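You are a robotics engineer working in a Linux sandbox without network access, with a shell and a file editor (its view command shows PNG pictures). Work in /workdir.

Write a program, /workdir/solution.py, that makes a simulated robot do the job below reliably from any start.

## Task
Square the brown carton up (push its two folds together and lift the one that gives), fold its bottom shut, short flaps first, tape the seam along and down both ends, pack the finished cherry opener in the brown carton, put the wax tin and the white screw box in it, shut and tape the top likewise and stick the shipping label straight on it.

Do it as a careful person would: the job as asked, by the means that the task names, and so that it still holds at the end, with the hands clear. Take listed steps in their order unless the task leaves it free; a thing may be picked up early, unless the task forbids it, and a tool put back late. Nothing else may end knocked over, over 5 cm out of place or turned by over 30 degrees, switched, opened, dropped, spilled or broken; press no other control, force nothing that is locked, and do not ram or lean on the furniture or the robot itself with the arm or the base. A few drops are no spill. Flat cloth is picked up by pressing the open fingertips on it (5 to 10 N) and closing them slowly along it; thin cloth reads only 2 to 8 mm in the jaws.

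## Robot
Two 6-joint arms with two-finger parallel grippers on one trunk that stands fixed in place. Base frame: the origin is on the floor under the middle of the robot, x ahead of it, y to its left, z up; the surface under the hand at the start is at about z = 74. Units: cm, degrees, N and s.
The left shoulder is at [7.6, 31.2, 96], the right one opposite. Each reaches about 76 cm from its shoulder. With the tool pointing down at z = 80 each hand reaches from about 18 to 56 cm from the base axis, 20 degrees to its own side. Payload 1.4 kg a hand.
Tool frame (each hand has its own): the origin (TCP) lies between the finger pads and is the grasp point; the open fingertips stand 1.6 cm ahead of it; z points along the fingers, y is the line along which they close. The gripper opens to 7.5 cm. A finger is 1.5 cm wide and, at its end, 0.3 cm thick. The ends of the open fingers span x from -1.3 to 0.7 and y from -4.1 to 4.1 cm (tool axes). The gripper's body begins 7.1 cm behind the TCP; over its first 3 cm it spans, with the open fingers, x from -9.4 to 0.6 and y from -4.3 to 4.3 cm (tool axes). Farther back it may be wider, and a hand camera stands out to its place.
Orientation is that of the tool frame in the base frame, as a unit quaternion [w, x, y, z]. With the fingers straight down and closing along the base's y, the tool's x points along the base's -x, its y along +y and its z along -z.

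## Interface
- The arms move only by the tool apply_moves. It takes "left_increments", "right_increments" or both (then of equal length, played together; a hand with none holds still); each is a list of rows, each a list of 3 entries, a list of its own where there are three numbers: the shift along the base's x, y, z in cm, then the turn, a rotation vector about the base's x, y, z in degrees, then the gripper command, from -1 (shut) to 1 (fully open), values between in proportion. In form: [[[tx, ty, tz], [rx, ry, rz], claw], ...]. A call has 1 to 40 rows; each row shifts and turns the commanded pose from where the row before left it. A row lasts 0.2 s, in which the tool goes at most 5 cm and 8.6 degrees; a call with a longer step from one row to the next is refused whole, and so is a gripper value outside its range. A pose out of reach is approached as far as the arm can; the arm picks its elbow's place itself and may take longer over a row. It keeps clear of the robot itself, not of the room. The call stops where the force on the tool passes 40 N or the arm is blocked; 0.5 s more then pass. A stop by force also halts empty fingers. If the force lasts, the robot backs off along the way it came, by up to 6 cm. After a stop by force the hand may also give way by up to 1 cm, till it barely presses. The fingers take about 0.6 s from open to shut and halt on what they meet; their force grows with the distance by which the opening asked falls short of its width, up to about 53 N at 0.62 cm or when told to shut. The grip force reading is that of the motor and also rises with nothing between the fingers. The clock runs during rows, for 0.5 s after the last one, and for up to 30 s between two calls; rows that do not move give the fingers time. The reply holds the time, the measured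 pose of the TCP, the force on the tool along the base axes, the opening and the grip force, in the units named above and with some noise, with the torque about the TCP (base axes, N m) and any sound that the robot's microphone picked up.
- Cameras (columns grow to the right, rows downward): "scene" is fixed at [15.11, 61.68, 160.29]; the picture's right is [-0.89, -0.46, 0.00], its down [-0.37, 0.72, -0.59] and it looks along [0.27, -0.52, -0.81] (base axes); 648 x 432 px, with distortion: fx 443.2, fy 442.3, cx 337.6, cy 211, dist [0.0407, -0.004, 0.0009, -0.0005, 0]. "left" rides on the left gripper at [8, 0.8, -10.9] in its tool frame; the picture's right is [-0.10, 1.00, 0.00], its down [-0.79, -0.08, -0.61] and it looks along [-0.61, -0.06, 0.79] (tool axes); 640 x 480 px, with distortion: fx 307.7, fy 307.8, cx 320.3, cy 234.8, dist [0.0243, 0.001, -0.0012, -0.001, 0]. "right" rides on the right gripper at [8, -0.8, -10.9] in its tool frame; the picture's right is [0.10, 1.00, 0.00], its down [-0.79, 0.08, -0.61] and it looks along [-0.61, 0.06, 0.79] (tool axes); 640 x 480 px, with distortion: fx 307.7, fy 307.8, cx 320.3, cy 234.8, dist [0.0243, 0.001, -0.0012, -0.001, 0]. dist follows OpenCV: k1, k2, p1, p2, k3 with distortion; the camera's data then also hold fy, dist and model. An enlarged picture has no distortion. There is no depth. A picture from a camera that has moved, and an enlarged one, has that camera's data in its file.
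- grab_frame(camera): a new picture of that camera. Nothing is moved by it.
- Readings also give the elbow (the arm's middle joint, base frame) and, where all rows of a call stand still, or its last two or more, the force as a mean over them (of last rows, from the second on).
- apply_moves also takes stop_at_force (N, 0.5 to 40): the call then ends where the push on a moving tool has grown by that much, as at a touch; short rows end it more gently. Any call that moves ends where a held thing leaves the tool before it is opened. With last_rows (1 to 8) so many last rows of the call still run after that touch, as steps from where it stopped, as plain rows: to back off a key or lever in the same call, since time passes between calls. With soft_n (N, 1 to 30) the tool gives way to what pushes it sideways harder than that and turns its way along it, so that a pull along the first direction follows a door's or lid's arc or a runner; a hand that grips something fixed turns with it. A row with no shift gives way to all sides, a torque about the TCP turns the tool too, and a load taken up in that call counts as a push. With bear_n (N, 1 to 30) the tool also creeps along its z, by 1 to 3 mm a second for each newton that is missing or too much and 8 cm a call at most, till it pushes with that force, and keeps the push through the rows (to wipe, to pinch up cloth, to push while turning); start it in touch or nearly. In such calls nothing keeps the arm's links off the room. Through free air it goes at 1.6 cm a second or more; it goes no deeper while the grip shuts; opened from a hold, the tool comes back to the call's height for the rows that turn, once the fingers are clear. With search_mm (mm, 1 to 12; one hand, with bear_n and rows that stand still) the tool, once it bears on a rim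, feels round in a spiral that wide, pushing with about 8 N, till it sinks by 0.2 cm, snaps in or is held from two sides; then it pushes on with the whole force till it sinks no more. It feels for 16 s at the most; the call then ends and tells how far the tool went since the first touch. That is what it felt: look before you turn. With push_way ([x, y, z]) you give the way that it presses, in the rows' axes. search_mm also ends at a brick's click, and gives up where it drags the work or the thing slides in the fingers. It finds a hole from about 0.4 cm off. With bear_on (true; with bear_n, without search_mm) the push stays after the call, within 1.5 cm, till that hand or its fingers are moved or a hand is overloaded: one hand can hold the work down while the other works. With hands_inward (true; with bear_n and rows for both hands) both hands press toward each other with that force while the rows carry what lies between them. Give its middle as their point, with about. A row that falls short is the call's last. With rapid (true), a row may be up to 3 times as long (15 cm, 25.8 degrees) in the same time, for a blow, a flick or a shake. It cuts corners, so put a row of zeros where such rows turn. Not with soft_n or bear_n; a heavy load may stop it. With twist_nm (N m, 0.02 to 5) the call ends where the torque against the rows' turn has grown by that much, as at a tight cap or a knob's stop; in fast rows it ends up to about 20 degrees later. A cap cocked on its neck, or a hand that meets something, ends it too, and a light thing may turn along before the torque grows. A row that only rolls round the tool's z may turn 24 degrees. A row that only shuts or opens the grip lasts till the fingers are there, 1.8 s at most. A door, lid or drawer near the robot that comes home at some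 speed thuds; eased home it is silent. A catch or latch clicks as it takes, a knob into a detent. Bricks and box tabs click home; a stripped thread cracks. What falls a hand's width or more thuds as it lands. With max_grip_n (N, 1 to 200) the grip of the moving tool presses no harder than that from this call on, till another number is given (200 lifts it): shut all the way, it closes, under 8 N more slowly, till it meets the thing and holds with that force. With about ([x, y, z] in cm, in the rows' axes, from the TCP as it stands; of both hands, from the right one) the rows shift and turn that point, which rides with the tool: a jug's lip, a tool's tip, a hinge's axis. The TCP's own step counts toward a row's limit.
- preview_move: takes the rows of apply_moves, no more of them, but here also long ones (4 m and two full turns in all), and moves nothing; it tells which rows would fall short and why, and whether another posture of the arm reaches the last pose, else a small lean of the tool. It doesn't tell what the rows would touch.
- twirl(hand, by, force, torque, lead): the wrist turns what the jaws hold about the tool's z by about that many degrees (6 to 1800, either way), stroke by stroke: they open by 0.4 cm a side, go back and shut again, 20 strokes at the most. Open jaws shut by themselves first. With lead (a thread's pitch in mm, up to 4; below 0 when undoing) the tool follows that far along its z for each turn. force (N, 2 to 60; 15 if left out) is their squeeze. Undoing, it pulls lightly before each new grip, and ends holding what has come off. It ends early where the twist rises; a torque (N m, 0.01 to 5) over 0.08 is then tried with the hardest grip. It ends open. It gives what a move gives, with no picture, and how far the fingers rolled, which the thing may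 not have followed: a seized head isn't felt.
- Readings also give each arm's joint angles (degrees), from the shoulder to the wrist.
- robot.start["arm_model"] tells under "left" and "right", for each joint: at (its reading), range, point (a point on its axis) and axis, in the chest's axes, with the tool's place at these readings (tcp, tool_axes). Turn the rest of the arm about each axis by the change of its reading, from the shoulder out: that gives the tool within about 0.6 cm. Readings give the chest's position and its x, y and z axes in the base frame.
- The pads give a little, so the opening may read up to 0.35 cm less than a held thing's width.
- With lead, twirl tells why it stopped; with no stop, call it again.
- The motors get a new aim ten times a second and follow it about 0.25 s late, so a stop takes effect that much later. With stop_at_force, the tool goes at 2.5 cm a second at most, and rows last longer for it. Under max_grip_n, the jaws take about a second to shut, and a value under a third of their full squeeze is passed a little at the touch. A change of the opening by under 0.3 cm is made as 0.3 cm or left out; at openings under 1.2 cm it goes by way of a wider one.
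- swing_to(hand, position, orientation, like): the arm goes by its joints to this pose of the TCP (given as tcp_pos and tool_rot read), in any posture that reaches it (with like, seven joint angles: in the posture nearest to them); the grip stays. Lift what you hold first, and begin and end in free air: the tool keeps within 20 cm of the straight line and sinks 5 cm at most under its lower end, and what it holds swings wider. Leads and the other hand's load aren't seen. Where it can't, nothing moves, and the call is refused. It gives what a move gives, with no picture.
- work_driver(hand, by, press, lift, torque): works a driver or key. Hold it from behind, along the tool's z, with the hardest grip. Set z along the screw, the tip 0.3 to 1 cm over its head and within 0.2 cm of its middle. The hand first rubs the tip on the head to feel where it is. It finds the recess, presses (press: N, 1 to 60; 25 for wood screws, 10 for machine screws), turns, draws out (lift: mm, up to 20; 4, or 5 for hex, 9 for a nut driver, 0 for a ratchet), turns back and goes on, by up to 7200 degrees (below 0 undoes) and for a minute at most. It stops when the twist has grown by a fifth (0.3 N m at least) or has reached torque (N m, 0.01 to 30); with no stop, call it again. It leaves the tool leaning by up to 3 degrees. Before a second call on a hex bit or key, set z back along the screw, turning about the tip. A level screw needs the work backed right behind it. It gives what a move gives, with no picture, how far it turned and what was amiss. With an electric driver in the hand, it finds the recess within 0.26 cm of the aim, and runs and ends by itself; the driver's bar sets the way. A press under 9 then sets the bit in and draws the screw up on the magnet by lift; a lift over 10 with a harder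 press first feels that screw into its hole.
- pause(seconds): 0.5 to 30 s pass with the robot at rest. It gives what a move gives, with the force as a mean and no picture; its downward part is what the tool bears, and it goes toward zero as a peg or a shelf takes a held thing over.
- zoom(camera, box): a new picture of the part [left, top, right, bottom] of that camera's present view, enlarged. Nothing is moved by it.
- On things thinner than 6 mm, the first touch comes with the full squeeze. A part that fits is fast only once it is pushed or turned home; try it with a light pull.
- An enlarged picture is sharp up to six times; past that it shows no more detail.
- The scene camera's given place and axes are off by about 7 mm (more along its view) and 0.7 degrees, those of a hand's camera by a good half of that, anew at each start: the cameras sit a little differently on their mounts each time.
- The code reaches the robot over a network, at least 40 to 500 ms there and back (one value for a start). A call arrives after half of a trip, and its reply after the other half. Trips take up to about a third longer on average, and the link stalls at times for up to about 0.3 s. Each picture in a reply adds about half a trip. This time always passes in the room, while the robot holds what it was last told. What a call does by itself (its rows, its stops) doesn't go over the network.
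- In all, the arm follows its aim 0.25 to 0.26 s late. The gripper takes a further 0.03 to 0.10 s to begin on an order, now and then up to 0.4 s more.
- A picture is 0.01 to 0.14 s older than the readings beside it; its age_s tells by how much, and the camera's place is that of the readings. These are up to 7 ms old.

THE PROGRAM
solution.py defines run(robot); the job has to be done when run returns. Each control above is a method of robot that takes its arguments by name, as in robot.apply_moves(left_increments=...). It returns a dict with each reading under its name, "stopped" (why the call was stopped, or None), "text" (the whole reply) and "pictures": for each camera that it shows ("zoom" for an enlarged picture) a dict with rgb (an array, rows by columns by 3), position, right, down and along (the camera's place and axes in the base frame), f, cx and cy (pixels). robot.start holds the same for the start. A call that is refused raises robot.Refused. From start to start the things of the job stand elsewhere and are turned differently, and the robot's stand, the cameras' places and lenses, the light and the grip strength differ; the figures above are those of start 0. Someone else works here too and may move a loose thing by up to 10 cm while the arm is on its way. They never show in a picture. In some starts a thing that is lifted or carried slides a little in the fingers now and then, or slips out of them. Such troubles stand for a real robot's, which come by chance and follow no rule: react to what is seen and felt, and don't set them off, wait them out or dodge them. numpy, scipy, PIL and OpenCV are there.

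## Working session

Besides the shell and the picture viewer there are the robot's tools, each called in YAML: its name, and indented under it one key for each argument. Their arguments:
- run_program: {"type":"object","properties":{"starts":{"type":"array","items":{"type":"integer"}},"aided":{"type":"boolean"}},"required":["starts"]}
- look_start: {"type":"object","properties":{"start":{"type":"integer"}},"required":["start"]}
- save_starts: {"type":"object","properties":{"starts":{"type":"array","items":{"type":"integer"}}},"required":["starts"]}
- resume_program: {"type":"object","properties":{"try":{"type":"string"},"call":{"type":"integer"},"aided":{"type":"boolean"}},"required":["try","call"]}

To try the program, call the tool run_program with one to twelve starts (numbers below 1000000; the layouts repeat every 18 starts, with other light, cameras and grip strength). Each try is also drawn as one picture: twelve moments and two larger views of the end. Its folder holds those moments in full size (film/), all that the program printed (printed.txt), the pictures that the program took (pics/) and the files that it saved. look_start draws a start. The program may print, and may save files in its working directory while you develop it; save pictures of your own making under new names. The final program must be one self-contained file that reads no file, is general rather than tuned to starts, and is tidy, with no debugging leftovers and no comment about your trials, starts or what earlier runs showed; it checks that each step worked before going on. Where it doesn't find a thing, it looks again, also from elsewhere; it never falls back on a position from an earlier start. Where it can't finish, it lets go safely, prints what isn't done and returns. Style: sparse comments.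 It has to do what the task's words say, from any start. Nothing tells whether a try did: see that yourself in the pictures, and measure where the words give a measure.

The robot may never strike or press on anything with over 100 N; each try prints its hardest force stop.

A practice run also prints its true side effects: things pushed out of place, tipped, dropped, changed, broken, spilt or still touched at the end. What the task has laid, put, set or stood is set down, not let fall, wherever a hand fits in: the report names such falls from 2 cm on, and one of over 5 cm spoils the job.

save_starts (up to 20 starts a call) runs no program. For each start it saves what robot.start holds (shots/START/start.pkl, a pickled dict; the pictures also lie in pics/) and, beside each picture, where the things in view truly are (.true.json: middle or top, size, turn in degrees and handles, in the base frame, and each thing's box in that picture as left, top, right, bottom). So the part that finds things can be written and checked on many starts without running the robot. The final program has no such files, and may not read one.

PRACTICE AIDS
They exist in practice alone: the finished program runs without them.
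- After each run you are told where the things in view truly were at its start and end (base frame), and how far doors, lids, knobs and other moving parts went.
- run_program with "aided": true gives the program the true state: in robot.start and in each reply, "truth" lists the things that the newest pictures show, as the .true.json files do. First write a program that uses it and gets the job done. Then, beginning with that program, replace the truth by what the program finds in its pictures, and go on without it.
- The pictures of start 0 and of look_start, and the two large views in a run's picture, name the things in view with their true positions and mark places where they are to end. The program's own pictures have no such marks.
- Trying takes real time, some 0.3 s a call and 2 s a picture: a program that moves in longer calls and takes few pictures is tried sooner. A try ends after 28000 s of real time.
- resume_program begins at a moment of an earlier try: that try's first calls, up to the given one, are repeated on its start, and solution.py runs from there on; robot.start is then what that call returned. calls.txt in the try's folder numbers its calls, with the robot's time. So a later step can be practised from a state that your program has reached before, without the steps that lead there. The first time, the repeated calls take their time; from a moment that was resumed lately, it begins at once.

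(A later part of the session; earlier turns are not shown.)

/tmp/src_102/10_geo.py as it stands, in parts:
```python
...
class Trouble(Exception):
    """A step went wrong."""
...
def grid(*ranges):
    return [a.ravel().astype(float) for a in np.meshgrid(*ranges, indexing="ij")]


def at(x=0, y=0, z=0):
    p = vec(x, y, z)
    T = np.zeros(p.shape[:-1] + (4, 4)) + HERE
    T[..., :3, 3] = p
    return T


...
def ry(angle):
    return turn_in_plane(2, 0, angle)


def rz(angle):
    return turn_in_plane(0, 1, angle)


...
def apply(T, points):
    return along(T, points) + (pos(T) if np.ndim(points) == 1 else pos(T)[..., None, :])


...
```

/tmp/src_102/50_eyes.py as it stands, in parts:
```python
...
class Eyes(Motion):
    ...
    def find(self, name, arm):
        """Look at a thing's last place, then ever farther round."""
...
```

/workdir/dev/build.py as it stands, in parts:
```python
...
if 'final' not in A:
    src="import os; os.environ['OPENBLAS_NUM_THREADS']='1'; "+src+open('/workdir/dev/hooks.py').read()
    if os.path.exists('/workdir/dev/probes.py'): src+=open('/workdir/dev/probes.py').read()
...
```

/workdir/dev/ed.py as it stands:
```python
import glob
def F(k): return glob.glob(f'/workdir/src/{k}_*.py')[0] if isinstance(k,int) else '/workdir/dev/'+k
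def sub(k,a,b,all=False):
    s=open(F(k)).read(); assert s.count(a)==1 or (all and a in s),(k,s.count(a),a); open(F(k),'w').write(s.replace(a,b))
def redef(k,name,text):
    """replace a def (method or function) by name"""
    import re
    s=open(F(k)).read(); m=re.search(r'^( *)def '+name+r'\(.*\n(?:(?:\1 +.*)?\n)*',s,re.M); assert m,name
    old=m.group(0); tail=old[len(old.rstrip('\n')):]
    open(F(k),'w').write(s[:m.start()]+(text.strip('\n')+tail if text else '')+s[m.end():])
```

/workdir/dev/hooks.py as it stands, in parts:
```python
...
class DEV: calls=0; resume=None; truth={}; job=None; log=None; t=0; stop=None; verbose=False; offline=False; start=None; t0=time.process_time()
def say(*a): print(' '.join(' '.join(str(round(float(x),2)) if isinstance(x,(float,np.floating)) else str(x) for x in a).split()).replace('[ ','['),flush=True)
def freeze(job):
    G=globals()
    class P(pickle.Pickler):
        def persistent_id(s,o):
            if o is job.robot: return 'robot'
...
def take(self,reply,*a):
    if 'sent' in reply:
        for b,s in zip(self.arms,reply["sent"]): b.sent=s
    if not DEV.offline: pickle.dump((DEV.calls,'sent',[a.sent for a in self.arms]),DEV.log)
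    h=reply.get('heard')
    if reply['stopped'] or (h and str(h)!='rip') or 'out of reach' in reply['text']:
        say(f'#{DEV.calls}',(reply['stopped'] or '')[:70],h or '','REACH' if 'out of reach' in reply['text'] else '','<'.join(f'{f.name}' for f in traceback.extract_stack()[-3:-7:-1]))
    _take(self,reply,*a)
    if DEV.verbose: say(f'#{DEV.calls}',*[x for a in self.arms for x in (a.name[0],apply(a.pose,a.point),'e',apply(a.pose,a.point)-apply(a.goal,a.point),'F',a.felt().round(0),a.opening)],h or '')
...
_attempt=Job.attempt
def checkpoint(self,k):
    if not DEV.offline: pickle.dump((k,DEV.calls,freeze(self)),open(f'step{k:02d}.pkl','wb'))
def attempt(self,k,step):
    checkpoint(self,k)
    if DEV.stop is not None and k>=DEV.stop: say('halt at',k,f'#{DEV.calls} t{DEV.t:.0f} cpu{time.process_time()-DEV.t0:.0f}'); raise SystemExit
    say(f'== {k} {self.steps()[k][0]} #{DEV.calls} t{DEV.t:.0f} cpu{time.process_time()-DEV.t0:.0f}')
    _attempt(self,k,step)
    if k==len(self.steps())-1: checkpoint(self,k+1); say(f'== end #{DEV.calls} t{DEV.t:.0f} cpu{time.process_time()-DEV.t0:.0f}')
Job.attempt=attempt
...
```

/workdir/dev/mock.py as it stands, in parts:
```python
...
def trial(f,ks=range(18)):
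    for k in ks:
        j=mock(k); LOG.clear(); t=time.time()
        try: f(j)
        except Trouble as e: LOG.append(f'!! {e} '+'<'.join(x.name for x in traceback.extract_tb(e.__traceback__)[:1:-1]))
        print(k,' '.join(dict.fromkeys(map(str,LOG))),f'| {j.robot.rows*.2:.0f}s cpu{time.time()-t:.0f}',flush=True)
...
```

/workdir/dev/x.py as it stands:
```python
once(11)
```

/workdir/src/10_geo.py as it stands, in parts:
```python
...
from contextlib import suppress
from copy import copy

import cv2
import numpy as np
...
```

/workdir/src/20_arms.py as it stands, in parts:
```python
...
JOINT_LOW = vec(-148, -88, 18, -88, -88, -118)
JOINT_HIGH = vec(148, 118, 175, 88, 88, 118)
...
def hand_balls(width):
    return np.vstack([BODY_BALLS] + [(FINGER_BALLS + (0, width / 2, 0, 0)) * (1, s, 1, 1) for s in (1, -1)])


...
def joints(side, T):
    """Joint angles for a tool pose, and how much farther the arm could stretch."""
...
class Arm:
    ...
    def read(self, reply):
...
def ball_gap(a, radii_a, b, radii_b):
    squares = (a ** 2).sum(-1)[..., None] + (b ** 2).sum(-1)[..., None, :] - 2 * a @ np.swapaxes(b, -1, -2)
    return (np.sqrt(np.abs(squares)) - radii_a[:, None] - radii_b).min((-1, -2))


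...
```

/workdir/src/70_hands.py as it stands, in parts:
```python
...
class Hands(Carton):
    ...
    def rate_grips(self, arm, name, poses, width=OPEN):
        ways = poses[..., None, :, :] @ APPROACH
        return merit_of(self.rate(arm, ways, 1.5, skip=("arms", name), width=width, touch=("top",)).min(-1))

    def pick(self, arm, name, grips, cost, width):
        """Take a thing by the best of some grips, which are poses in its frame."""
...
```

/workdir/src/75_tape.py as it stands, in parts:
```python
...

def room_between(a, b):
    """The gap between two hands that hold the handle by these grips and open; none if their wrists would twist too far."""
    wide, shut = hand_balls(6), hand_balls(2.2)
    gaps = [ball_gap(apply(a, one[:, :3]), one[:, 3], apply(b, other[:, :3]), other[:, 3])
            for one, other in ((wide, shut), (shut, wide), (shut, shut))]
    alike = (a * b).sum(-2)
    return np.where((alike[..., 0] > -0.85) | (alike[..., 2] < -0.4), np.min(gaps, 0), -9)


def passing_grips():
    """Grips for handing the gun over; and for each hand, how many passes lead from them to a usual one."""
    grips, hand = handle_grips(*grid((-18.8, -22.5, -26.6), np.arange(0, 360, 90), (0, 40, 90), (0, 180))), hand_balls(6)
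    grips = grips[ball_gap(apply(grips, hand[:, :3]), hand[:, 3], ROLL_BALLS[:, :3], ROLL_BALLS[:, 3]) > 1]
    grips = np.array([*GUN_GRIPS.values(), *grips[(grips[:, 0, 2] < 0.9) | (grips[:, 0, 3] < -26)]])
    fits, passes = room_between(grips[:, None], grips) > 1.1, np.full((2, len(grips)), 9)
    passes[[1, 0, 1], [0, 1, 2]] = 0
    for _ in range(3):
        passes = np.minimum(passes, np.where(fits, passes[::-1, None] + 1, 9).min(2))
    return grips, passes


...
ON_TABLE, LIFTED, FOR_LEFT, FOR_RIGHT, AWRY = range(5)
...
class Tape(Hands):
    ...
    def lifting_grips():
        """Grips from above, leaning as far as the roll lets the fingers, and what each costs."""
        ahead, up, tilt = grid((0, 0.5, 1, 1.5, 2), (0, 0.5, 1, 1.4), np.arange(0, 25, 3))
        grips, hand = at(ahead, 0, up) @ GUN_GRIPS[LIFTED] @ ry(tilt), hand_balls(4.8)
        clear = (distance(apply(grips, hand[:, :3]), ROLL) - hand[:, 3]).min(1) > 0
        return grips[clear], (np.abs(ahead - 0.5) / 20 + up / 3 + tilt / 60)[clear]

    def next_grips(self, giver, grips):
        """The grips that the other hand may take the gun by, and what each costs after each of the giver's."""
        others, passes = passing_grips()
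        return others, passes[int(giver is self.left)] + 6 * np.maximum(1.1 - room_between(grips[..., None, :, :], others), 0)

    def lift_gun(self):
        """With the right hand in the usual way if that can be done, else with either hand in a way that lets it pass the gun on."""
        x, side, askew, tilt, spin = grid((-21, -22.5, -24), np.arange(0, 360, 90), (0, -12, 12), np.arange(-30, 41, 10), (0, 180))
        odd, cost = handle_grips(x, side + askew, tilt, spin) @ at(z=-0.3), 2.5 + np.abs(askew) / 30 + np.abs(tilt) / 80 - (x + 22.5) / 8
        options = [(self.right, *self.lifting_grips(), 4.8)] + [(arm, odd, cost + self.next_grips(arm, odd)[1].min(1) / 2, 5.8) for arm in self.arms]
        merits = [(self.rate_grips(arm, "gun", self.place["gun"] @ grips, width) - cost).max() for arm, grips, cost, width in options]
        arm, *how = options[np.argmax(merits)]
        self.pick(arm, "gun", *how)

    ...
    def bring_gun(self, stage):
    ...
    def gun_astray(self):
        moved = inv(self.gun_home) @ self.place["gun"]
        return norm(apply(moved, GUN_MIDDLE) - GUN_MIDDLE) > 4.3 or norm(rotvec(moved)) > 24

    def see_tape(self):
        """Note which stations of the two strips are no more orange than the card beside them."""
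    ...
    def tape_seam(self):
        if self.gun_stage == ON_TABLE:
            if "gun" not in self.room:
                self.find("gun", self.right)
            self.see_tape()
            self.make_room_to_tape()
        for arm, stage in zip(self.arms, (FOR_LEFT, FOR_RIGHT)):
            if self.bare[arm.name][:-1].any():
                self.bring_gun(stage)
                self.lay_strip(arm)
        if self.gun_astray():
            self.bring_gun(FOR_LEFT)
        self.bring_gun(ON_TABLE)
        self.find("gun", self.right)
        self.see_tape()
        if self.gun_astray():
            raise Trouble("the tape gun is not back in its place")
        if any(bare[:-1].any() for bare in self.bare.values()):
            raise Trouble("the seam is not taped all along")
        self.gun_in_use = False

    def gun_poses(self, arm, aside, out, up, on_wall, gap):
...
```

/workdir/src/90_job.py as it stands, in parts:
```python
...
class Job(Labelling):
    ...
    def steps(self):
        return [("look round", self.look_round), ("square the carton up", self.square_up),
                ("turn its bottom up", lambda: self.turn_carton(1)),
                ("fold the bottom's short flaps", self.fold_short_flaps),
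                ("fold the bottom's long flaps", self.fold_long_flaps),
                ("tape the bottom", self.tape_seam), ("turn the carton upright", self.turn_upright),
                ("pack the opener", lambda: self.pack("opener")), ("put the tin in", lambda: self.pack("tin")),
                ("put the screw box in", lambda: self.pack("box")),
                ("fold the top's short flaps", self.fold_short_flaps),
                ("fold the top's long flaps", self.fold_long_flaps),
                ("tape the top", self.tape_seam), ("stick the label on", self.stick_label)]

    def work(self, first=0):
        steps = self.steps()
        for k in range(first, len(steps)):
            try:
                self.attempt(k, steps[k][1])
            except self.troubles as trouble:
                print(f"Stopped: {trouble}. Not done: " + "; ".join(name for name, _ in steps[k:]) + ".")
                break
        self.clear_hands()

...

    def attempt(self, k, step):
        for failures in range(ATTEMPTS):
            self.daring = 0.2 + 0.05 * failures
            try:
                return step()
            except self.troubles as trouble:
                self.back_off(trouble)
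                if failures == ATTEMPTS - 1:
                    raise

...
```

```bash
cd /workdir && dev/py - <<'E'
exec(open('/workdir/dev/ed.py').read())
sub(75,'''        if self.gun_astray():
            self.bring_gun(FOR_LEFT)
        self.bring_gun(ON_TABLE)
        self.find("gun", self.right)
        self.see_tape()
        if self.gun_astray():
            raise Trouble("the tape gun is not back in its place")
        if any(bare[:-1].any() for bare in self.bare.values()):
            raise Trouble("the seam is not taped all along")
        self.gun_in_use = False
''','''        self.lay_gun_back()
        self.see_tape()
        if any(bare[:-1].any() for bare in self.bare.values()):
            raise Trouble("the seam is not taped all along")

    def lay_gun_back(self):
        if self.gun_in_use and self.gun_astray():
            self.bring_gun(FOR_LEFT)
        self.bring_gun(ON_TABLE)
        self.find("gun", self.right)
        self.gun_in_use = self.gun_in_use and self.gun_astray()

    def tidy_gun(self):
        if self.gun_in_use and self.gun_stage == ON_TABLE:
            self.find("gun", self.right)
        if self.gun_in_use:
            self.lay_gun_back()
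        if self.gun_in_use:
            raise Trouble("the tape gun is not back in its place")
''')
sub(90,'''("tape the top", self.tape_seam), ("stick the label on", self.stick_label)]''','''("tape the top", self.tape_seam), ("stick the label on", self.stick_label),
                ("put the tape gun back", self.tidy_gun)]''')
sub(90,'''    def work(self, first=0):
        steps = self.steps()
        for k in range(first, len(steps)):
            try:
                self.attempt(k, steps[k][1])''','''    def work(self):
        steps = self.steps()
        for k, (_, step) in enumerate(steps):
            try:
                self.attempt(step)''')
sub(90,'def attempt(self, k, step):','def attempt(self, step):')
sub('hooks.py','''def attempt(self,k,step):
    checkpoint(self,k)''','''_work,_steps=Job.work,Job.steps
def work(self,first=0):
    DEV.k=first; Job.steps=lambda s: _steps(s)[first:]
    try: _work(self)
    finally: Job.steps=_steps
if 'first' not in _work.__code__.co_varnames: Job.work=work
def attempt(self,*a):
    k,step=a if len(a)==2 else (DEV.k,a[0]); DEV.k=k+1
    checkpoint(self,k)''')
sub('hooks.py','''{self.steps()[k][0]}''','''{_steps(self)[k][0]}''')
sub('hooks.py','''    _attempt(self,k,step)
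    if k==len(self.steps())-1''','''    _attempt(self,*(k,step)[Job.work is work:])
    if k==len(_steps(self))-1''')
sub('hooks.py','''    if reply['stopped'] or (h''','''    if a and a[0] and 'blocked' in (reply['stopped'] or ''): say(f'#{DEV.calls} droop',reply['stopped'].split('(')[1][0])
    elif reply['stopped'] or (h''')
E
python3 - <<'E'
s=open('/workdir/dev/dg').read()
s=s.replace("step=''","step=''; droops=[]").replace("        if not l: continue\n","        if not l: continue\n        if ' droop ' in l: droops.append(l.replace(' droop ','')); continue\n").replace("        if keep: print(step,l[:170])\n","        if keep: print(step,l[:170])\n    if droops: print('droops',*droops)\n")
open('/workdir/dev/dg','w').write(s)
E
(dev/py dev/t6.py 0 > /tmp/o1 2>&1 & dev/py dev/t2.py 1 3 8 10 12 4 > /tmp/o2 2>&1; wait; cat /tmp/o1 /tmp/o2 | cut -c1-300); cp -r src /tmp/src_106; python3 dev/build.py x.py
```

```text
0  | 1200s cpu48
1 lay2 32 -23 17: pick r(-21 z-2 0 9 x-1) >0.92 l(-27 z6 7 0 x-1) !! the left hand cannot reach its goal travel<hand_over<<lambda><_<<lambda><<lambda><_<<lambda><bring_gun | 33s cpu5
3 lay0 36 -37 17: pick r(-22 z0 0 -9 x-1) >0.63 l(-27 z0 0 9 x1) >0.74 r(-20 z0 0 -9 x-1) False | 69s cpu4
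8 lay0 29 -27 298: pick r(-22 z0 0 -9 x-1) >0.67 l(-27 z0 0 9 x1) >0.71 r(-21 z-1 0 -9 x-1) False | 68s cpu3
10 lay2 44 -31 241: pick r(-21 z-2 2 9 x-1) >0.93 l(-27 z6 7 0 x-1) !! the left hand cannot reach its goal travel<hand_over<<lambda><_<<lambda><<lambda><_<<lambda><bring_gun | 35s cpu3
12 lay3 47 -21 230: pick r(-22 z-4 8 0 x1) >0.92 l(-27 z0 0 9 x1) >0.60 r(-20 z0 0 -9 x-1) False | 81s cpu6
4 lay1 29 -36 328: choose:r-1.0(self@1) !! no room choose<pick<<lambda><_<<lambda><<lambda><_<<lambda><lift_gun<bring_gun | 0s cpu2
2267 lines
```

```bash
cd /workdir && dev/py - <<'E'
exec(open('/workdir/dev/ed.py').read())
redef(75,'room_between','''
def within_reach(side, poses):
    q, spare = joints(side, poses)
    return (np.minimum(q - JOINT_LOW, JOINT_HIGH - q).min(-1) > 14) & (spare > 2)


def room_between(left, right):
    """The gap between the two hands as they hold the handle by these grips and open; none if their wrists cannot do it."""
    (left, right), wide, shut = np.broadcast_arrays(left, right), hand_balls(6), hand_balls(2.2)
    gap = np.min([ball_gap(apply(left, one[:, :3]), one[:, 3], apply(right, other[:, :3]), other[:, 3])
                  for one, other in ((wide, shut), (shut, wide), (shut, shut))], 0)
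    heading, dip, roll = grid(np.arange(-120, 31, 25), np.arange(40, 166, 25), np.arange(0, 360, 30))
    hands = at(27, 0, 112) @ rz(heading) @ ry(dip) @ rz(roll)
    across = (inv(left) @ right)[gap > 0.5]
    gap[gap > 0.5] *= np.any([within_reach(-1, hand @ across) for hand in hands[within_reach(1, hands)]], 0)
    return gap
''')
sub(75,'def passing_grips():','@cache\ndef passing_grips():')
sub(10,'from copy import copy\n','from copy import copy\nfrom functools import cache\n')
sub(75,'np.where(fits, passes[::-1, None] + 1, 9)','np.where([fits, fits.T], passes[::-1, None] + 1, 9)')
sub(75,'room_between(grips[..., None, :, :], others)','room_between(*(grips[..., None, :, :], others)[::giver.side])')
sub(75,'''        options = [(self.right, *self.lifting_grips(), 4.8)] + [(arm, odd, cost + self.next_grips(arm, odd)[1].min(1) / 2, 5.8) for arm in self.arms]
        merits = [(self.rate_grips(arm, "gun", self.place["gun"] @ grips, width) - cost).max() for arm, grips, cost, width in options]
        arm, *how = options[np.argmax(merits)]
        self.pick(arm, "gun", *how)''','''
        def merit(option):
            arm, grips, cost, width = option
            return (self.rate_grips(arm, "gun", self.place["gun"] @ grips, width) - cost).max()

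        options = [(self.right, *self.lifting_grips(), 4.8)]
        if merit(options[0]) < -2:
            options += [(arm, odd, cost + self.next_grips(arm, odd)[1].min(1) / 2, 5.8) for arm in self.arms]
        arm, *how = max(options, key=merit)
        self.pick(arm, "gun", *how)''')
E
sed -i 's/for k in ks:/for k in ks:/' dev/mock.py; dev/both dev/t2.py | cut -c1-260
```

```text
0 lay2 43 -40 109: pick r(-21 z-2 0 9 x1) >0.91 l(-27 z6 -7 0 x1) >-0.07 r(-22 z0 0 -9 x-1) >0.69 l(-27 z0 0 9 x1) >0.69 r(-20 z0 0 -9 x-1) False | 113s cpu9
1 lay3 31 -35 358: choose:r-1.2(self@1) !! no room choose<pick<<lambda><_<<lambda><<lambda><_<<lambda><lift_gun<bring_gun | 0s cpu4
2 lay2 34 -33 235: pick r(-21 z-2 0 9 x1) >0.92 l(-27 z6 -7 0 x1) >-0.07 r(-22 z0 0 -9 x-1) >0.69 l(-27 z0 0 9 x1) >0.75 r(-22 z0 0 -9 x-1) False | 122s cpu6
3 lay2 34 -34 91: pick r(-21 z0 0 9 x1) >0.87 l(-27 z9 0 0 x0) >0.67 r(-19 z0 0 -9 x1) >0.91 l(-27 z0 0 9 x1) >0.61 r(-20 z0 0 -9 x-1) False | 115s cpu10
4 lay0 46 27 345: pick l(-23 z4 0 -8 x-1) >0.92 r(-19 z0 9 0 x-1) >0.44 l(-27 z0 0 9 x1) >0.59 r(-21 z0 0 -9 x-1) False | 105s cpu4
5 lay0 50 -33 219: pick r(-21 z-2 0 -9 x1) >0.89 l(-27 z0 0 9 x1) >0.68 r(-22 z0 0 -9 x-1) False | 72s cpu6
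6 lay3 43 -29 237: pick r(-21 z-4 8 -2 x1) >0.91 l(-27 z0 0 9 x1) >0.61 r(-22 z0 0 -9 x-1) False | 77s cpu4
7 lay2 49 25 191: pick l(-24 z-3 0 8 x1) >0.37 r(-20 z0 0 -9 x-1) False | 54s cpu3
8 lay0 45 -36 209: pick r(-21 z-4 0 -8 x1) >0.44 l(-27 z0 0 9 x1) >0.63 r(-21 z-1 0 -9 x-1) False | 73s cpu4
9 lay1 46 26 177: pick l(-22 z-2 -9 0 x1) >0.84 r(-19 z6 7 0 x-1) >0.52 l(-27 z0 0 9 x1) >0.62 r(-22 z0 0 -9 x-1) False | 105s cpu9
10 lay3 29 -33 35: pick r(-21 z0 9 0 x-1) >-0.03 l(-27 z0 0 9 x1) >0.56 r(-21 z0 0 -9 x-1) False | 85s cpu6
11 lay0 45 -37 138: pick r(-21 z-2 0 -9 x1) >0.89 l(-27 z0 0 9 x1) >0.68 r(-22 z0 0 -9 x-1) False | 78s cpu6
12 lay3 44 30 236: pick l(-21 z-4 8 -2 x1) >0.92 r(-27 z0 0 -9 x1) >0.88 l(-22 z6 0 7 x-1) >-0.05 r(-19 z0 9 0 x-1) >-0.18 l(-27 z0 0 9 x1) >0.55 r(-20 z0 0 -9 x-1) False | 157s cpu6
13 lay0 44 -26 26: pick r(-22 z0 0 -9 x-1) >0.63 l(-27 z0 0 9 x1) >0.75 r(-22 z0 0 -9 x-1) False | 74s cpu5
14 lay0 39 -38 153: pick r(-21 z0 0 -9 x1) >0.90 l(-27 z0 0 9 x1) >0.66 r(-22 z0 0 -9 x-1) False | 73s cpu7
15 lay1 46 -21 194: pick r(-21 z-2 -9 0 x1) >0.62 l(-27 z0 9 0 x1) >0.09 r(-22 z0 0 -9 x-1) >0.56 l(-27 z0 0 9 x1) >0.74 r(-22 z0 0 -9 x-1) False | 122s cpu7
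16 lay3 41 17 177: pick l(-22 z-3 8 0 x1) >0.39 r(-19 z6 -7 0 x-1) >0.93 l(-27 z0 0 9 x1) >0.63 r(-22 z0 0 -9 x-1) False | 90s cpu5
17 lay1 44 -38 157: choose:r-0.0(label@1) pick r(-21 z-2 -9 0 x1) >0.87 l(-27 z0 9 0 x1) >0.32 r(-22 z0 0 -9 x-1) >0.52 l(-27 z0 0 9 x1) >0.69 r(-22 z0 0 -9 x-1) False | 121s cpu7
```

```bash
cd /workdir && rm -rf /tmp/src_106; cp -r src /tmp/src_106; python3 dev/build.py x.py
```

```text
2283 lines
```

run_program:
  starts: [199,206,201,204,198,207,212,214]

```text
start 199: the program ran to its end; ended at 1753 s after 743 calls; force stops 0; side effects: none; picture: runs/106_start199/film.png
truly, at the start (base frame, cm): brown carton middle [29.4, 4.8, 74.2], turned -83.0 degrees; finished cherry opener middle [27.2, 32.7, 76.0], turned -180.0 degrees; brown carton inside top [24.0, 4.1, 82.6], turned -83.0 degrees; wax tin middle [47.8, 42.0, 75.1], turned -175.0 degrees; white screw box middle [49.1, 34.0, 75.0], turned 23.0 degrees; shipping label middle [54.3, -34.8, 81.5], turned -85.0 degrees; brown carton back wall middle [31.4, -11.6, 75.1], turned to 178.0 degrees (shut 90.0, open 0.0); brown carton front bottom flap middle [19.2, 3.6, 74.2], turned to 0.0 degrees (shut 90.0, open 0.0); brown carton back bottom flap middle [21.2, -12.8, 75.1], turned to 0.0 degrees (shut 90.0, open 0.0); brown carton left wall middle [28.6, 11.5, 74.9], turned to 2.0 degrees (shut 90.0, open 0.0); brown carton front top flap middle [39.6, 6.0, 74.2], turned to 0.0 degrees (shut 90.0, open 0.0); brown carton left bottom flap middle [18.8, 10.3, 74.9], turned to 0.0 degrees (shut 90.0, open 0.0); brown carton back top flap middle [41.5, -10.4, 75.1], turned to 0.0 degrees (shut 90.0, open 0.0); brown carton left top flap middle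 [38.4, 12.7, 74.9], turned to 0.0 degrees (shut 90.0, open 0.0); wax rag middle [43.5, 64.3, 90.1], its own corners [[32.7, 74.8, 90.1], [32.8, 54.1, 90.1], [53.7, 54.1, 90.1], [53.6, 74.9, 90.1]], 100% lying open; leaflet middle [56.4, 8.3, 87.3], turned -89.0 degrees
truly, at the end (base frame, cm): brown carton middle [45.1, 6.2, 80.2], turned -90.0 degrees; shipping label middle [41.0, 6.6, 86.5], turned -3.0 degrees; brown carton left top flap middle [36.8, 17.2, 85.4], turned to 97.5 degrees (shut 90.0, open 0.0); brown carton left wall middle [36.8, 21.4, 80.2], turned to 89.5 degrees (shut 90.0, open 0.0); brown carton right top flap middle [36.6, -4.8, 85.5], turned to 95.1 degrees (shut 90.0, open 0.0); blue tape gun middle [32.3, -38.5, 76.9], turned 21.0 degrees; wax rag middle [43.5, 64.3, 90.1], its own corners [[32.7, 74.8, 90.1], [32.8, 54.1, 90.1], [53.7, 54.1, 90.1], [53.6, 74.9, 90.1]], 100% lying open; brown carton back top flap middle [32.4, 6.2, 86.3], turned to 90.2 degrees (shut 90.0, open 0.0); brown carton front top flap middle [40.9, 6.2, 86.3], turned to 90.6 degrees (shut 90.0, open 0.0); label feeder middle [56.9, -34.5, 77.7], turned -85.0 degrees
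truly, parts that move: brown carton back wall turns from 90 (shut) to 0 (open) degrees: 178 at the start, 46.4 to 178 on the way, 90.5 at the end; brown carton front bottom flap turns from 90 (shut) to 0 (open) degrees: 0 at the start, 0 to 90.7 on the way, 90 at the end; brown carton back bottom flap turns from 90 (shut) to 0 (open) degrees: 0 at the start, 0 to 90.7 on the way, 90 at the end; brown carton left wall turns from 90 (shut) to 0 (open) degrees: 2 at the start, 2 to 133.6 on the way, 89.5 at the end; brown carton front top flap turns from 90 (shut) to 0 (open) degrees: 0 at the start, -1 to 90.7 on the way, 90.6 at the end; brown carton left bottom flap turns from 90 (shut) to 0 (open) degrees: 0 at the start, 0 to 163 on the way, 89.7 at the end; brown carton back top flap turns from 90 (shut) to 0 (open) degrees: 0 at the start, -0.3 to 90.6 on the way, 90.2 at the end; brown carton left top flap turns from 90 (shut) to 0 (open) degrees: 0 at the start, 0 to 161.7 on the way, 97.5 at the end

start 206: the program ran to its end; ended at 1601 s after 722 calls; force stops 1, the hardest at 40 N; side effects: none; picture: runs/106_start206/film.png
truly, at the start (base frame, cm): brown carton middle [31.0, 2.0, 74.2], turned -86.0 degrees; finished cherry opener middle [29.5, 33.7, 76.0], turned 179.0 degrees; brown carton inside top [25.6, 1.6, 82.6], turned -86.0 degrees; wax tin middle [57.7, 39.3, 75.1], turned -120.0 degrees; white screw box middle [52.1, 27.1, 75.0], turned 43.0 degrees; shipping label middle [61.6, -34.7, 81.5], turned -93.0 degrees; brown carton front bottom flap middle [20.8, 1.2, 74.2], turned to 0.0 degrees (shut 90.0, open 0.0); brown carton back wall middle [32.3, -14.4, 75.1], turned to 178.0 degrees (shut 90.0, open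 0.0); brown carton back bottom flap middle [22.1, -15.2, 75.1], turned to 0.0 degrees (shut 90.0, open 0.0); brown carton left wall middle [30.5, 8.8, 74.9], turned to 2.0 degrees (shut 90.0, open 0.0); brown carton left bottom flap middle [20.7, 8.0, 74.9], turned to 0.0 degrees (shut 90.0, open 0.0); brown carton front top flap middle [41.2, 2.8, 74.2], turned to 0.0 degrees (shut 90.0, open 0.0); brown carton back top flap middle [42.5, -13.6, 75.1], turned to 0.0 degrees (shut 90.0, open 0.0); brown carton left top flap middle [40.3, 9.5, 74.9], turned to 0.0 degrees (shut 90.0, open 0.0); leaflet middle [58.8, -2.3, 87.3], turned -85.0 degrees; blue tape gun middle [30.4, -37.6, 76.9], turned 10.0 degrees
truly, at the end (base frame, cm): brown carton middle [46.6, 6.1, 80.2], turned -86.0 degrees; shipping label middle [42.2, 5.3, 86.5], turned 4.0 degrees; brown carton left top flap middle [37.4, 16.4, 85.5], turned to 95.9 degrees (shut 90.0, open 0.0); brown carton left wall middle [37.1, 20.6, 80.2], turned to 89.3 degrees (shut 90.0, open 0.0); brown carton right top flap middle [38.9, -5.6, 85.9], turned to 90.0 degrees (shut 90.0, open 0.0); blue tape gun middle [33.4, -38.4, 76.9], turned 22.0 degrees; wax rag middle [43.5, 64.3, 90.1], its own corners [[32.7, 74.8, 90.1], [32.8, 54.1, 90.1], [53.7, 54.1, 90.1], [53.6, 74.9, 90.1]], 100% lying open; brown carton right wall middle [39.3, -9.7, 80.2], turned to 89.3 degrees (shut 90.0, open 0.0); brown carton back top flap middle [34.0, 5.0, 86.3], turned to 89.8 degrees (shut 90.0, open 0.0); brown carton front top flap middle [42.4, 5.8, 86.3], turned to 90.3 degrees (shut 90.0, open 0.0)
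truly, parts that move: brown carton front bottom flap turns from 90 (shut) to 0 (open) degrees: 0 at the start, 0 to 90.7 on the way, 90 at the end; brown carton back wall turns from 90 (shut) to 0 (open) degrees: 178 at the start, 48.2 to 178 on the way, 90.7 at the end; brown carton back bottom flap turns from 90 (shut) to 0 (open) degrees: 0 at the start, 0 to 90.7 on the way, 90 at the end; brown carton left wall turns from 90 (shut) to 0 (open) degrees: 2 at the start, 2 to 131.8 on the way, 89.3 at the end; brown carton left bottom flap turns from 90 (shut) to 0 (open) degrees: 0 at the start, 0 to 163.1 on the way, 89.7 at the end; brown carton front top flap turns from 90 (shut) to 0 (open) degrees: 0 at the start, -2.2 to 90.3 on the way, 90.3 at the end; brown carton back top flap turns from 90 (shut) to 0 (open) degrees: 0 at the start, -0.1 to 90.3 on the way, 89.8 at the end; brown carton left top flap turns from 90 (shut) to 0 (open) degrees: 0 at the start, 0 to 159.6 on the way, 95.9 at the end

start 201: the program ran to its end; ended at 1873 s after 862 calls; force stops 0; side effects: none; picture: runs/106_start201/film.png
truly, at the start (base frame, cm): brown carton middle [30.9, -8.0, 74.2], turned -78.0 degrees; finished cherry opener middle [32.4, 24.4, 76.0], turned -175.0 degrees; brown carton inside top [25.6, -9.1, 82.6], turned -78.0 degrees; wax tin middle [59.4, 26.0, 75.1], turned 79.0 degrees; white screw box middle [54.5, 17.3, 75.0], turned -101.0 degrees; shipping label middle [55.5, -46.0, 81.5], turned -56.0 degrees; brown carton back wall middle [34.2, -24.1, 75.1], turned to 178.0 degrees (shut 90.0, open 0.0); brown carton back top flap middle [44.3, -22.0, 75.1], turned to 0.0 degrees (shut 90.0, open 0.0); brown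 carton back bottom flap middle [24.2, -26.2, 75.1], turned to 0.0 degrees (shut 90.0, open 0.0); brown carton left top flap middle [39.2, 0.7, 74.9], turned to 0.0 degrees (shut 90.0, open 0.0); brown carton left wall middle [29.6, -1.3, 74.9], turned to 2.0 degrees (shut 90.0, open 0.0); brown carton front top flap middle [41.0, -5.9, 74.2], turned to 0.0 degrees (shut 90.0, open 0.0); brown carton front bottom flap middle [20.9, -10.0, 74.2], turned to 0.0 degrees (shut 90.0, open 0.0); brown carton left bottom flap middle [19.9, -3.3, 74.9], turned to 0.0 degrees (shut 90.0, open 0.0); leaflet middle [61.2, -13.2, 87.3], turned -90.0 degrees; blue tape gun middle [30.4, -47.6, 76.9], turned 10.0 degrees
truly, at the end (base frame, cm): brown carton middle [50.5, -0.3, 80.2], turned -90.0 degrees; shipping label middle [44.1, -31.2, 74.1], turned -95.0 degrees; wax rag middle [43.5, 54.3, 90.1], its own corners [[32.7, 64.8, 90.1], [32.8, 44.1, 90.1], [53.7, 44.1, 90.1], [53.6, 64.9, 90.1]], 100% lying open; brown carton right top flap middle [41.9, -11.3, 85.6], turned to 94.2 degrees (shut 90.0, open 0.0); brown carton right wall middle [41.9, -15.5, 80.2], turned to 89.5 degrees (shut 90.0, open 0.0); brown carton left top flap middle [42.1, 10.7, 85.6], turned to 94.8 degrees (shut 90.0, open 0.0); brown carton left wall middle [42.1, 14.8, 80.2], turned to 89.5 degrees (shut 90.0, open 0.0); blue tape gun middle [30.2, -44.8, 76.9], turned 10.0 degrees; brown carton back top flap middle [37.8, -0.4, 86.3], turned to 90.0 degrees (shut 90.0, open 0.0); brown carton front top flap middle [46.3, -0.3, 86.3], turned to 90.0 degrees (shut 90.0, open 0.0)
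truly, parts that move: brown carton back wall turns from 90 (shut) to 0 (open) degrees: 178 at the start, 47.1 to 178 on the way, 90.5 at the end; brown carton back top flap turns from 90 (shut) to 0 (open) degrees: 0 at the start, -0.2 to 90.5 on the way, 90 at the end; brown carton back bottom flap turns from 90 (shut) to 0 (open) degrees: 0 at the start, 0 to 90.6 on the way, 90 at the end; brown carton left top flap turns from 90 (shut) to 0 (open) degrees: 0 at the start, 0 to 157.7 on the way, 94.8 at the end; brown carton left wall turns from 90 (shut) to 0 (open) degrees: 2 at the start, 2 to 132.9 on the way, 89.5 at the end; brown carton front top flap turns from 90 (shut) to 0 (open) degrees: 0 at the start, -1.7 to 90 on the way, 90 at the end; brown carton front bottom flap turns from 90 (shut) to 0 (open) degrees: 0 at the start, 0 to 90.7 on the way, 90 at the end; brown carton left bottom flap turns from 90 (shut) to 0 (open) degrees: 0 at the start, 0 to 162.5 on the way, 89.7 at the end

start 204: the program ran to its end; ended at 1481 s after 732 calls; force stops 0; side effects: tape gun is still touched; picture: runs/106_start204/film.png
truly, at the start (base frame, cm): brown carton middle [40.5, 1.7, 74.2], turned -81.0 degrees; finished cherry opener middle [37.4, 37.4, 76.0], turned 177.0 degrees; brown carton inside top [35.1, 0.9, 82.6], turned -81.0 degrees; wax tin middle [57.4, 32.2, 75.1], turned -9.0 degrees; white screw box middle [70.4, 26.8, 75.0], turned -30.0 degrees; shipping label middle [63.6, -37.0, 81.5], turned -98.0 degrees; brown carton back bottom flap middle [32.8, -16.1, 75.1], turned to 0.0 degrees (shut 90.0, open 0.0); brown carton front bottom flap middle [30.3, 0.2, 74.2], turned to 0.0 degrees (shut 90.0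, open 0.0); brown carton left bottom flap middle [29.7, 6.9, 74.9], turned to 0.0 degrees (shut 90.0, open 0.0); brown carton back wall middle [42.9, -14.6, 75.1], turned to 178.0 degrees (shut 90.0, open 0.0); brown carton left wall middle [39.5, 8.4, 74.9], turned to 2.0 degrees (shut 90.0, open 0.0); brown carton left top flap middle [49.2, 9.8, 74.9], turned to 0.0 degrees (shut 90.0, open 0.0); brown carton back top flap middle [53.1, -13.1, 75.1], turned to 0.0 degrees (shut 90.0, open 0.0); brown carton front top flap middle [50.6, 3.2, 74.2], turned to 0.0 degrees (shut 90.0, open 0.0); blue tape gun middle [40.4, -37.6, 76.9], turned 10.0 degrees
truly, at the end (base frame, cm): shipping label middle [63.6, -37.0, 81.5], turned -98.0 degrees; blue tape gun middle [32.7, -31.0, 101.3], turned -179.0 degrees; brown carton left top flap middle [43.4, 20.6, 85.4], turned to 96.4 degrees (shut 90.0, open 0.0); brown carton back top flap middle [36.4, 10.9, 86.3], turned to 90.4 degrees (shut 90.0, open 0.0); brown carton left wall middle [44.3, 24.6, 80.2], turned to 89.0 degrees (shut 90.0, open 0.0); brown carton front top flap middle [44.6, 9.0, 86.3], turned to 90.5 degrees (shut 90.0, open 0.0); brown carton right top flap middle [37.6, -0.7, 85.5], turned to 95.2 degrees (shut 90.0, open 0.0); brown carton back wall middle [32.3, 12.0, 80.2], turned to 91.0 degrees (shut 90.0, open 0.0); wax rag middle [53.5, 64.3, 90.1], its own corners [[42.7, 74.8, 90.1], [42.8, 54.1, 90.1], [63.7, 54.1, 90.1], [63.6, 74.9, 90.1]], 100% lying open
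truly, parts that move: brown carton back bottom flap turns from 90 (shut) to 0 (open) degrees: 0 at the start, 0 to 90.6 on the way, 90 at the end; brown carton front bottom flap turns from 90 (shut) to 0 (open) degrees: 0 at the start, 0 to 90.6 on the way, 90 at the end; brown carton left bottom flap turns from 90 (shut) to 0 (open) degrees: 0 at the start, 0 to 160.6 on the way, 89.7 at the end; brown carton back wall turns from 90 (shut) to 0 (open) degrees: 178 at the start, 45.7 to 178 on the way, 91 at the end; brown carton left wall turns from 90 (shut) to 0 (open) degrees: 2 at the start, 2 to 134.3 on the way, 89 at the end; brown carton left top flap turns from 90 (shut) to 0 (open) degrees: 0 at the start, 0 to 160 on the way, 96.4 at the end; brown carton back top flap turns from 90 (shut) to 0 (open) degrees: 0 at the start, -1.2 to 90.5 on the way, 90.4 at the end; brown carton front top flap turns from 90 (shut) to 0 (open) degrees: 0 at the start, -2 to 90.6 on the way, 90.5 at the end

start 198: the program ran to its end; ended at 1706 s after 744 calls; force stops 0; side effects: none; picture: runs/106_start198/film.png
truly, at the start (base frame, cm): brown carton middle [45.0, -1.6, 74.2], turned -88.0 degrees; finished cherry opener middle [47.4, 23.9, 76.0], turned 175.0 degrees; brown carton inside top [39.5, -1.8, 82.6], turned -88.0 degrees; wax tin middle [67.5, 18.0, 75.1], turned 78.0 degrees; white screw box middle [69.8, 29.1, 75.0], turned -77.0 degrees; shipping label middle [68.4, -42.1, 81.5], turned -106.0 degrees; brown carton back bottom flap middle [35.4, -18.5, 75.1], turned to 0.0 degrees (shut 90.0, open 0.0); brown carton front bottom flap middle [34.7, -2.0, 74.2], turned to 0.0 degrees (shut 90.0, open 0.0); brown carton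 back wall middle [45.6, -18.1, 75.1], turned to 178.0 degrees (shut 90.0, open 0.0); wax rag middle [58.5, 54.3, 90.1], its own corners [[47.7, 64.8, 90.1], [47.8, 44.1, 90.1], [68.7, 44.1, 90.1], [68.6, 64.9, 90.1]], 100% lying open; brown carton left bottom flap middle [34.8, 4.7, 74.9], turned to 0.0 degrees (shut 90.0, open 0.0); brown carton left wall middle [44.7, 5.1, 74.9], turned to 2.0 degrees (shut 90.0, open 0.0); brown carton back top flap middle [55.9, -17.7, 75.1], turned to 0.0 degrees (shut 90.0, open 0.0); brown carton front top flap middle [55.2, -1.2, 74.2], turned to 0.0 degrees (shut 90.0, open 0.0); brown carton left top flap middle [54.6, 5.5, 74.9], turned to 0.0 degrees (shut 90.0, open 0.0); top tool cabinet drawer middle [55.9, 80.0, 79.1], slid to 0.0 (shut 0.0, open 37.5)
truly, at the end (base frame, cm): brown carton middle [49.9, 3.8, 80.2], turned -82.0 degrees; shipping label middle [45.7, 3.2, 86.5], turned 8.0 degrees; brown carton right top flap middle [43.1, -8.1, 85.3], turned to 97.8 degrees (shut 90.0, open 0.0); brown carton left top flap middle [39.9, 13.7, 85.5], turned to 95.0 degrees (shut 90.0, open 0.0); brown carton right wall middle [43.6, -12.3, 80.2], turned to 91.1 degrees (shut 90.0, open 0.0); brown carton left wall middle [39.4, 17.8, 80.2], turned to 91.1 degrees (shut 90.0, open 0.0); wax rag middle [58.5, 54.3, 90.1], its own corners [[47.7, 64.8, 90.1], [47.8, 44.1, 90.1], [68.7, 44.1, 90.1], [68.6, 64.9, 90.1]], 100% lying open; brown carton back top flap middle [37.3, 2.4, 86.3], turned to 90.2 degrees (shut 90.0, open 0.0); brown carton front top flap middle [45.7, 3.2, 86.3], turned to 90.6 degrees (shut 90.0, open 0.0); blue tape gun middle [46.1, -47.0, 76.9], turned 10.0 degrees
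truly, parts that move: brown carton back bottom flap turns from 90 (shut) to 0 (open) degrees: 0 at the start, 0 to 90.5 on the way, 90 at the end; brown carton front bottom flap turns from 90 (shut) to 0 (open) degrees: 0 at the start, 0 to 90.6 on the way, 90 at the end; brown carton back wall turns from 90 (shut) to 0 (open) degrees: 178 at the start, 45.5 to 178 on the way, 88.9 at the end; brown carton left bottom flap turns from 90 (shut) to 0 (open) degrees: 0 at the start, 0 to 160.3 on the way, 89.7 at the end; brown carton left wall turns from 90 (shut) to 0 (open) degrees: 2 at the start, 2 to 134.5 on the way, 91.1 at the end; brown carton back top flap turns from 90 (shut) to 0 (open) degrees: 0 at the start, -0.3 to 90.5 on the way, 90.2 at the end; brown carton front top flap turns from 90 (shut) to 0 (open) degrees: 0 at the start, -0.9 to 90.7 on the way, 90.6 at the end; brown carton left top flap turns from 90 (shut) to 0 (open) degrees: 0 at the start, 0 to 158 on the way, 95 at the end

start 207: the program ran to its end; ended at 1554 s after 701 calls; force stops 0; side effects: none; picture: runs/106_start207/film.png
truly, at the start (base frame, cm): brown carton middle [39.5, 12.2, 74.2], turned -90.0 degrees; finished cherry opener middle [39.0, 39.0, 76.0], turned 180.0 degrees; brown carton inside top [34.0, 12.2, 82.6], turned -90.0 degrees; wax tin middle [60.0, 28.4, 75.1], turned 12.0 degrees; white screw box middle [68.7, 40.5, 75.0], turned -148.0 degrees; shipping label middle [64.5, -29.0, 81.5], turned -90.0 degrees; brown carton back bottom flap middle [29.2, -4.2, 75.1], turned to 0.0 degrees (shut 90.0, open 0.0); brown carton left bottom flap middle [29.6, 19.0, 74.9], turned to 0.0 degrees (shut 90.0, open 0.0); brown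 carton left wall middle [39.5, 19.0, 74.9], turned to 2.0 degrees (shut 90.0, open 0.0); brown carton back wall middle [39.5, -4.2, 75.1], turned to 178.0 degrees (shut 90.0, open 0.0); brown carton front bottom flap middle [29.2, 12.2, 74.2], turned to 0.0 degrees (shut 90.0, open 0.0); brown carton left top flap middle [49.4, 19.0, 74.9], turned to 0.0 degrees (shut 90.0, open 0.0); brown carton back top flap middle [49.8, -4.2, 75.1], turned to 0.0 degrees (shut 90.0, open 0.0); brown carton front top flap middle [49.8, 12.2, 74.2], turned to 0.0 degrees (shut 90.0, open 0.0); blue tape gun middle [40.4, -32.6, 76.9], turned 10.0 degrees
truly, at the end (base frame, cm): brown carton middle [50.8, 5.0, 80.2], turned -90.0 degrees; shipping label middle [46.7, 4.6, 86.5], turned -1.0 degrees; brown carton left top flap middle [42.5, 15.8, 85.6], turned to 93.7 degrees (shut 90.0, open 0.0); brown carton left wall middle [42.4, 20.0, 80.2], turned to 88.2 degrees (shut 90.0, open 0.0); blue tape gun middle [42.3, -32.9, 76.9], turned 9.0 degrees; brown carton right wall middle [42.3, -10.4, 80.2], turned to 88.2 degrees (shut 90.0, open 0.0); brown carton back top flap middle [38.1, 4.6, 86.3], turned to 90.1 degrees (shut 90.0, open 0.0); brown carton front top flap middle [46.6, 5.0, 86.3], turned to 90.4 degrees (shut 90.0, open 0.0)
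truly, parts that move: brown carton back bottom flap turns from 90 (shut) to 0 (open) degrees: 0 at the start, 0 to 90.5 on the way, 90 at the end; brown carton left bottom flap turns from 90 (shut) to 0 (open) degrees: 0 at the start, 0 to 159.6 on the way, 89.7 at the end; brown carton left wall turns from 90 (shut) to 0 (open) degrees: 2 at the start, 2 to 135 on the way, 88.2 at the end; brown carton back wall turns from 90 (shut) to 0 (open) degrees: 178 at the start, 45 to 178 on the way, 91.8 at the end; brown carton front bottom flap turns from 90 (shut) to 0 (open) degrees: 0 at the start, 0 to 90.5 on the way, 90 at the end; brown carton left top flap turns from 90 (shut) to 0 (open) degrees: 0 at the start, 0 to 155.9 on the way, 93.7 at the end; brown carton back top flap turns from 90 (shut) to 0 (open) degrees: 0 at the start, -0.2 to 90.4 on the way, 90.1 at the end; brown carton front top flap turns from 90 (shut) to 0 (open) degrees: 0 at the start, -1.6 to 90.4 on the way, 90.4 at the end

start 212: the program ran to its end; ended at 1633 s after 699 calls; force stops 0; side effects: none; picture: runs/106_start212/film.png
truly, at the start (base frame, cm): brown carton middle [35.8, 0.5, 74.2], turned -96.0 degrees; finished cherry opener middle [40.0, 30.8, 76.0], turned 174.0 degrees; brown carton inside top [30.3, 1.1, 82.6], turned -96.0 degrees; wax tin middle [60.0, 28.8, 75.1], turned -141.0 degrees; white screw box middle [63.5, 18.6, 75.0], turned 111.0 degrees; shipping label middle [63.3, -39.1, 81.5], turned -77.0 degrees; brown carton front bottom flap middle [25.6, 1.6, 74.2], turned to 0.0 degrees (shut 90.0, open 0.0); brown carton back bottom flap middle [23.8, -14.8, 75.1], turned to 0.0 degrees (shut 90.0, open 0.0); brown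 carton back wall middle [34.0, -15.9, 75.1], turned to 178.0 degrees (shut 90.0, open 0.0); brown carton left bottom flap middle [26.7, 8.3, 74.9], turned to 0.0 degrees (shut 90.0, open 0.0); brown carton left wall middle [36.5, 7.2, 74.9], turned to 2.0 degrees (shut 90.0, open 0.0); brown carton front top flap middle [46.0, -0.6, 74.2], turned to 0.0 degrees (shut 90.0, open 0.0); brown carton back top flap middle [44.1, -17.0, 75.1], turned to 0.0 degrees (shut 90.0, open 0.0); brown carton left top flap middle [46.3, 6.1, 74.9], turned to 0.0 degrees (shut 90.0, open 0.0); wax rag middle [53.5, 59.3, 90.1], its own corners [[42.7, 69.8, 90.1], [42.8, 49.1, 90.1], [63.7, 49.1, 90.1], [63.6, 69.9, 90.1]], 100% lying open; blue tape gun middle [40.4, -42.6, 76.9], turned 10.0 degrees
truly, at the end (base frame, cm): brown carton middle [50.6, 3.7, 80.2], turned -91.0 degrees; shipping label middle [46.1, 3.9, 86.5], turned -2.0 degrees; brown carton left top flap middle [42.4, 15.0, 85.4], turned to 97.0 degrees (shut 90.0, open 0.0); brown carton left wall middle [42.5, 19.1, 80.2], turned to 89.9 degrees (shut 90.0, open 0.0); brown carton right top flap middle [41.9, -7.1, 85.5], turned to 95.9 degrees (shut 90.0, open 0.0); wax rag middle [53.5, 59.3, 90.1], its own corners [[42.7, 69.8, 90.1], [42.8, 49.1, 90.1], [63.7, 49.1, 90.1], [63.6, 69.9, 90.1]], 100% lying open; brown carton back top flap middle [37.9, 4.0, 86.3], turned to 90.2 degrees (shut 90.0, open 0.0); blue tape gun middle [41.1, -42.8, 76.9], turned 10.0 degrees; brown carton front top flap middle [46.4, 3.8, 86.3], turned to 90.2 degrees (shut 90.0, open 0.0)
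truly, parts that move: brown carton front bottom flap turns from 90 (shut) to 0 (open) degrees: 0 at the start, 0 to 90.7 on the way, 90 at the end; brown carton back bottom flap turns from 90 (shut) to 0 (open) degrees: 0 at the start, 0 to 90.7 on the way, 90 at the end; brown carton back wall turns from 90 (shut) to 0 (open) degrees: 178 at the start, 46.6 to 178 on the way, 90.1 at the end; brown carton left bottom flap turns from 90 (shut) to 0 (open) degrees: 0 at the start, -0.8 to 160.3 on the way, 89.7 at the end; brown carton left wall turns from 90 (shut) to 0 (open) degrees: 2 at the start, 2 to 133.4 on the way, 89.9 at the end; brown carton front top flap turns from 90 (shut) to 0 (open) degrees: 0 at the start, -1.2 to 90.7 on the way, 90.2 at the end; brown carton back top flap turns from 90 (shut) to 0 (open) degrees: 0 at the start, 0 to 90.7 on the way, 90.2 at the end; brown carton left top flap turns from 90 (shut) to 0 (open) degrees: 0 at the start, 0 to 161.1 on the way, 97 at the end

start 214: the program ran to its end; ended at 1789 s after 836 calls; force stops 1, the hardest at 40 N; side effects: none; picture: runs/106_start214/film.png
truly, at the start (base frame, cm): brown carton middle [42.1, 4.2, 74.2], turned -76.0 degrees; finished cherry opener middle [37.1, 37.5, 76.0], turned -179.0 degrees; brown carton inside top [36.8, 2.9, 82.6], turned -76.0 degrees; wax tin middle [67.7, 38.3, 75.1], turned -147.0 degrees; white screw box middle [57.1, 31.0, 75.0], turned 116.0 degrees; shipping label middle [72.0, -35.8, 81.5], turned -66.0 degrees; brown carton front bottom flap middle [32.1, 1.7, 74.2], turned to 0.0 degrees (shut 90.0, open 0.0); brown carton back bottom flap middle [36.0, -14.3, 75.1], turned to 0.0 degrees (shut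 90.0, open 0.0); brown carton left bottom flap middle [30.9, 8.4, 74.9], turned to 0.0 degrees (shut 90.0, open 0.0); brown carton left wall middle [40.5, 10.8, 74.9], turned to 2.0 degrees (shut 90.0, open 0.0); brown carton back wall middle [46.0, -11.8, 75.1], turned to 178.0 degrees (shut 90.0, open 0.0); brown carton left top flap middle [50.1, 13.1, 74.9], turned to 0.0 degrees (shut 90.0, open 0.0); brown carton front top flap middle [52.0, 6.6, 74.2], turned to 0.0 degrees (shut 90.0, open 0.0); brown carton back top flap middle [56.0, -9.4, 75.1], turned to 0.0 degrees (shut 90.0, open 0.0); blue tape gun middle [40.4, -37.6, 76.9], turned 10.0 degrees
truly, at the end (base frame, cm): brown carton middle [51.0, 4.9, 80.2], turned -89.0 degrees; shipping label middle [54.3, -21.5, 74.0], turned -60.0 degrees; brown carton left top flap middle [42.3, 15.7, 85.3], turned to 98.0 degrees (shut 90.0, open 0.0); brown carton left wall middle [42.2, 19.8, 80.2], turned to 89.2 degrees (shut 90.0, open 0.0); blue tape gun middle [40.1, -38.4, 76.9], turned 10.0 degrees; wax rag middle [53.5, 64.3, 90.1], its own corners [[42.7, 74.8, 90.1], [42.8, 54.1, 90.1], [63.7, 54.1, 90.1], [63.6, 74.9, 90.1]], 100% lying open; brown carton back top flap middle [38.3, 4.5, 86.3], turned to 90.4 degrees (shut 90.0, open 0.0)
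truly, parts that move: brown carton front bottom flap turns from 90 (shut) to 0 (open) degrees: 0 at the start, 0 to 90.6 on the way, 90 at the end; brown carton back bottom flap turns from 90 (shut) to 0 (open) degrees: 0 at the start, 0 to 90.7 on the way, 90 at the end; brown carton left bottom flap turns from 90 (shut) to 0 (open) degrees: 0 at the start, 0 to 162.2 on the way, 89.7 at the end; brown carton left wall turns from 90 (shut) to 0 (open) degrees: 2 at the start, 2 to 134.5 on the way, 89.2 at the end; brown carton back wall turns from 90 (shut) to 0 (open) degrees: 178 at the start, 45.5 to 178 on the way, 90.8 at the end; brown carton left top flap turns from 90 (shut) to 0 (open) degrees: 0 at the start, 0 to 160.6 on the way, 98 at the end; brown carton front top flap turns from 90 (shut) to 0 (open) degrees: 0 at the start, -1.9 to 90.7 on the way, 90.7 at the end; brown carton back top flap turns from 90 (shut) to 0 (open) degrees: 0 at the start, -0.1 to 90.6 on the way, 90.4 at the end
```

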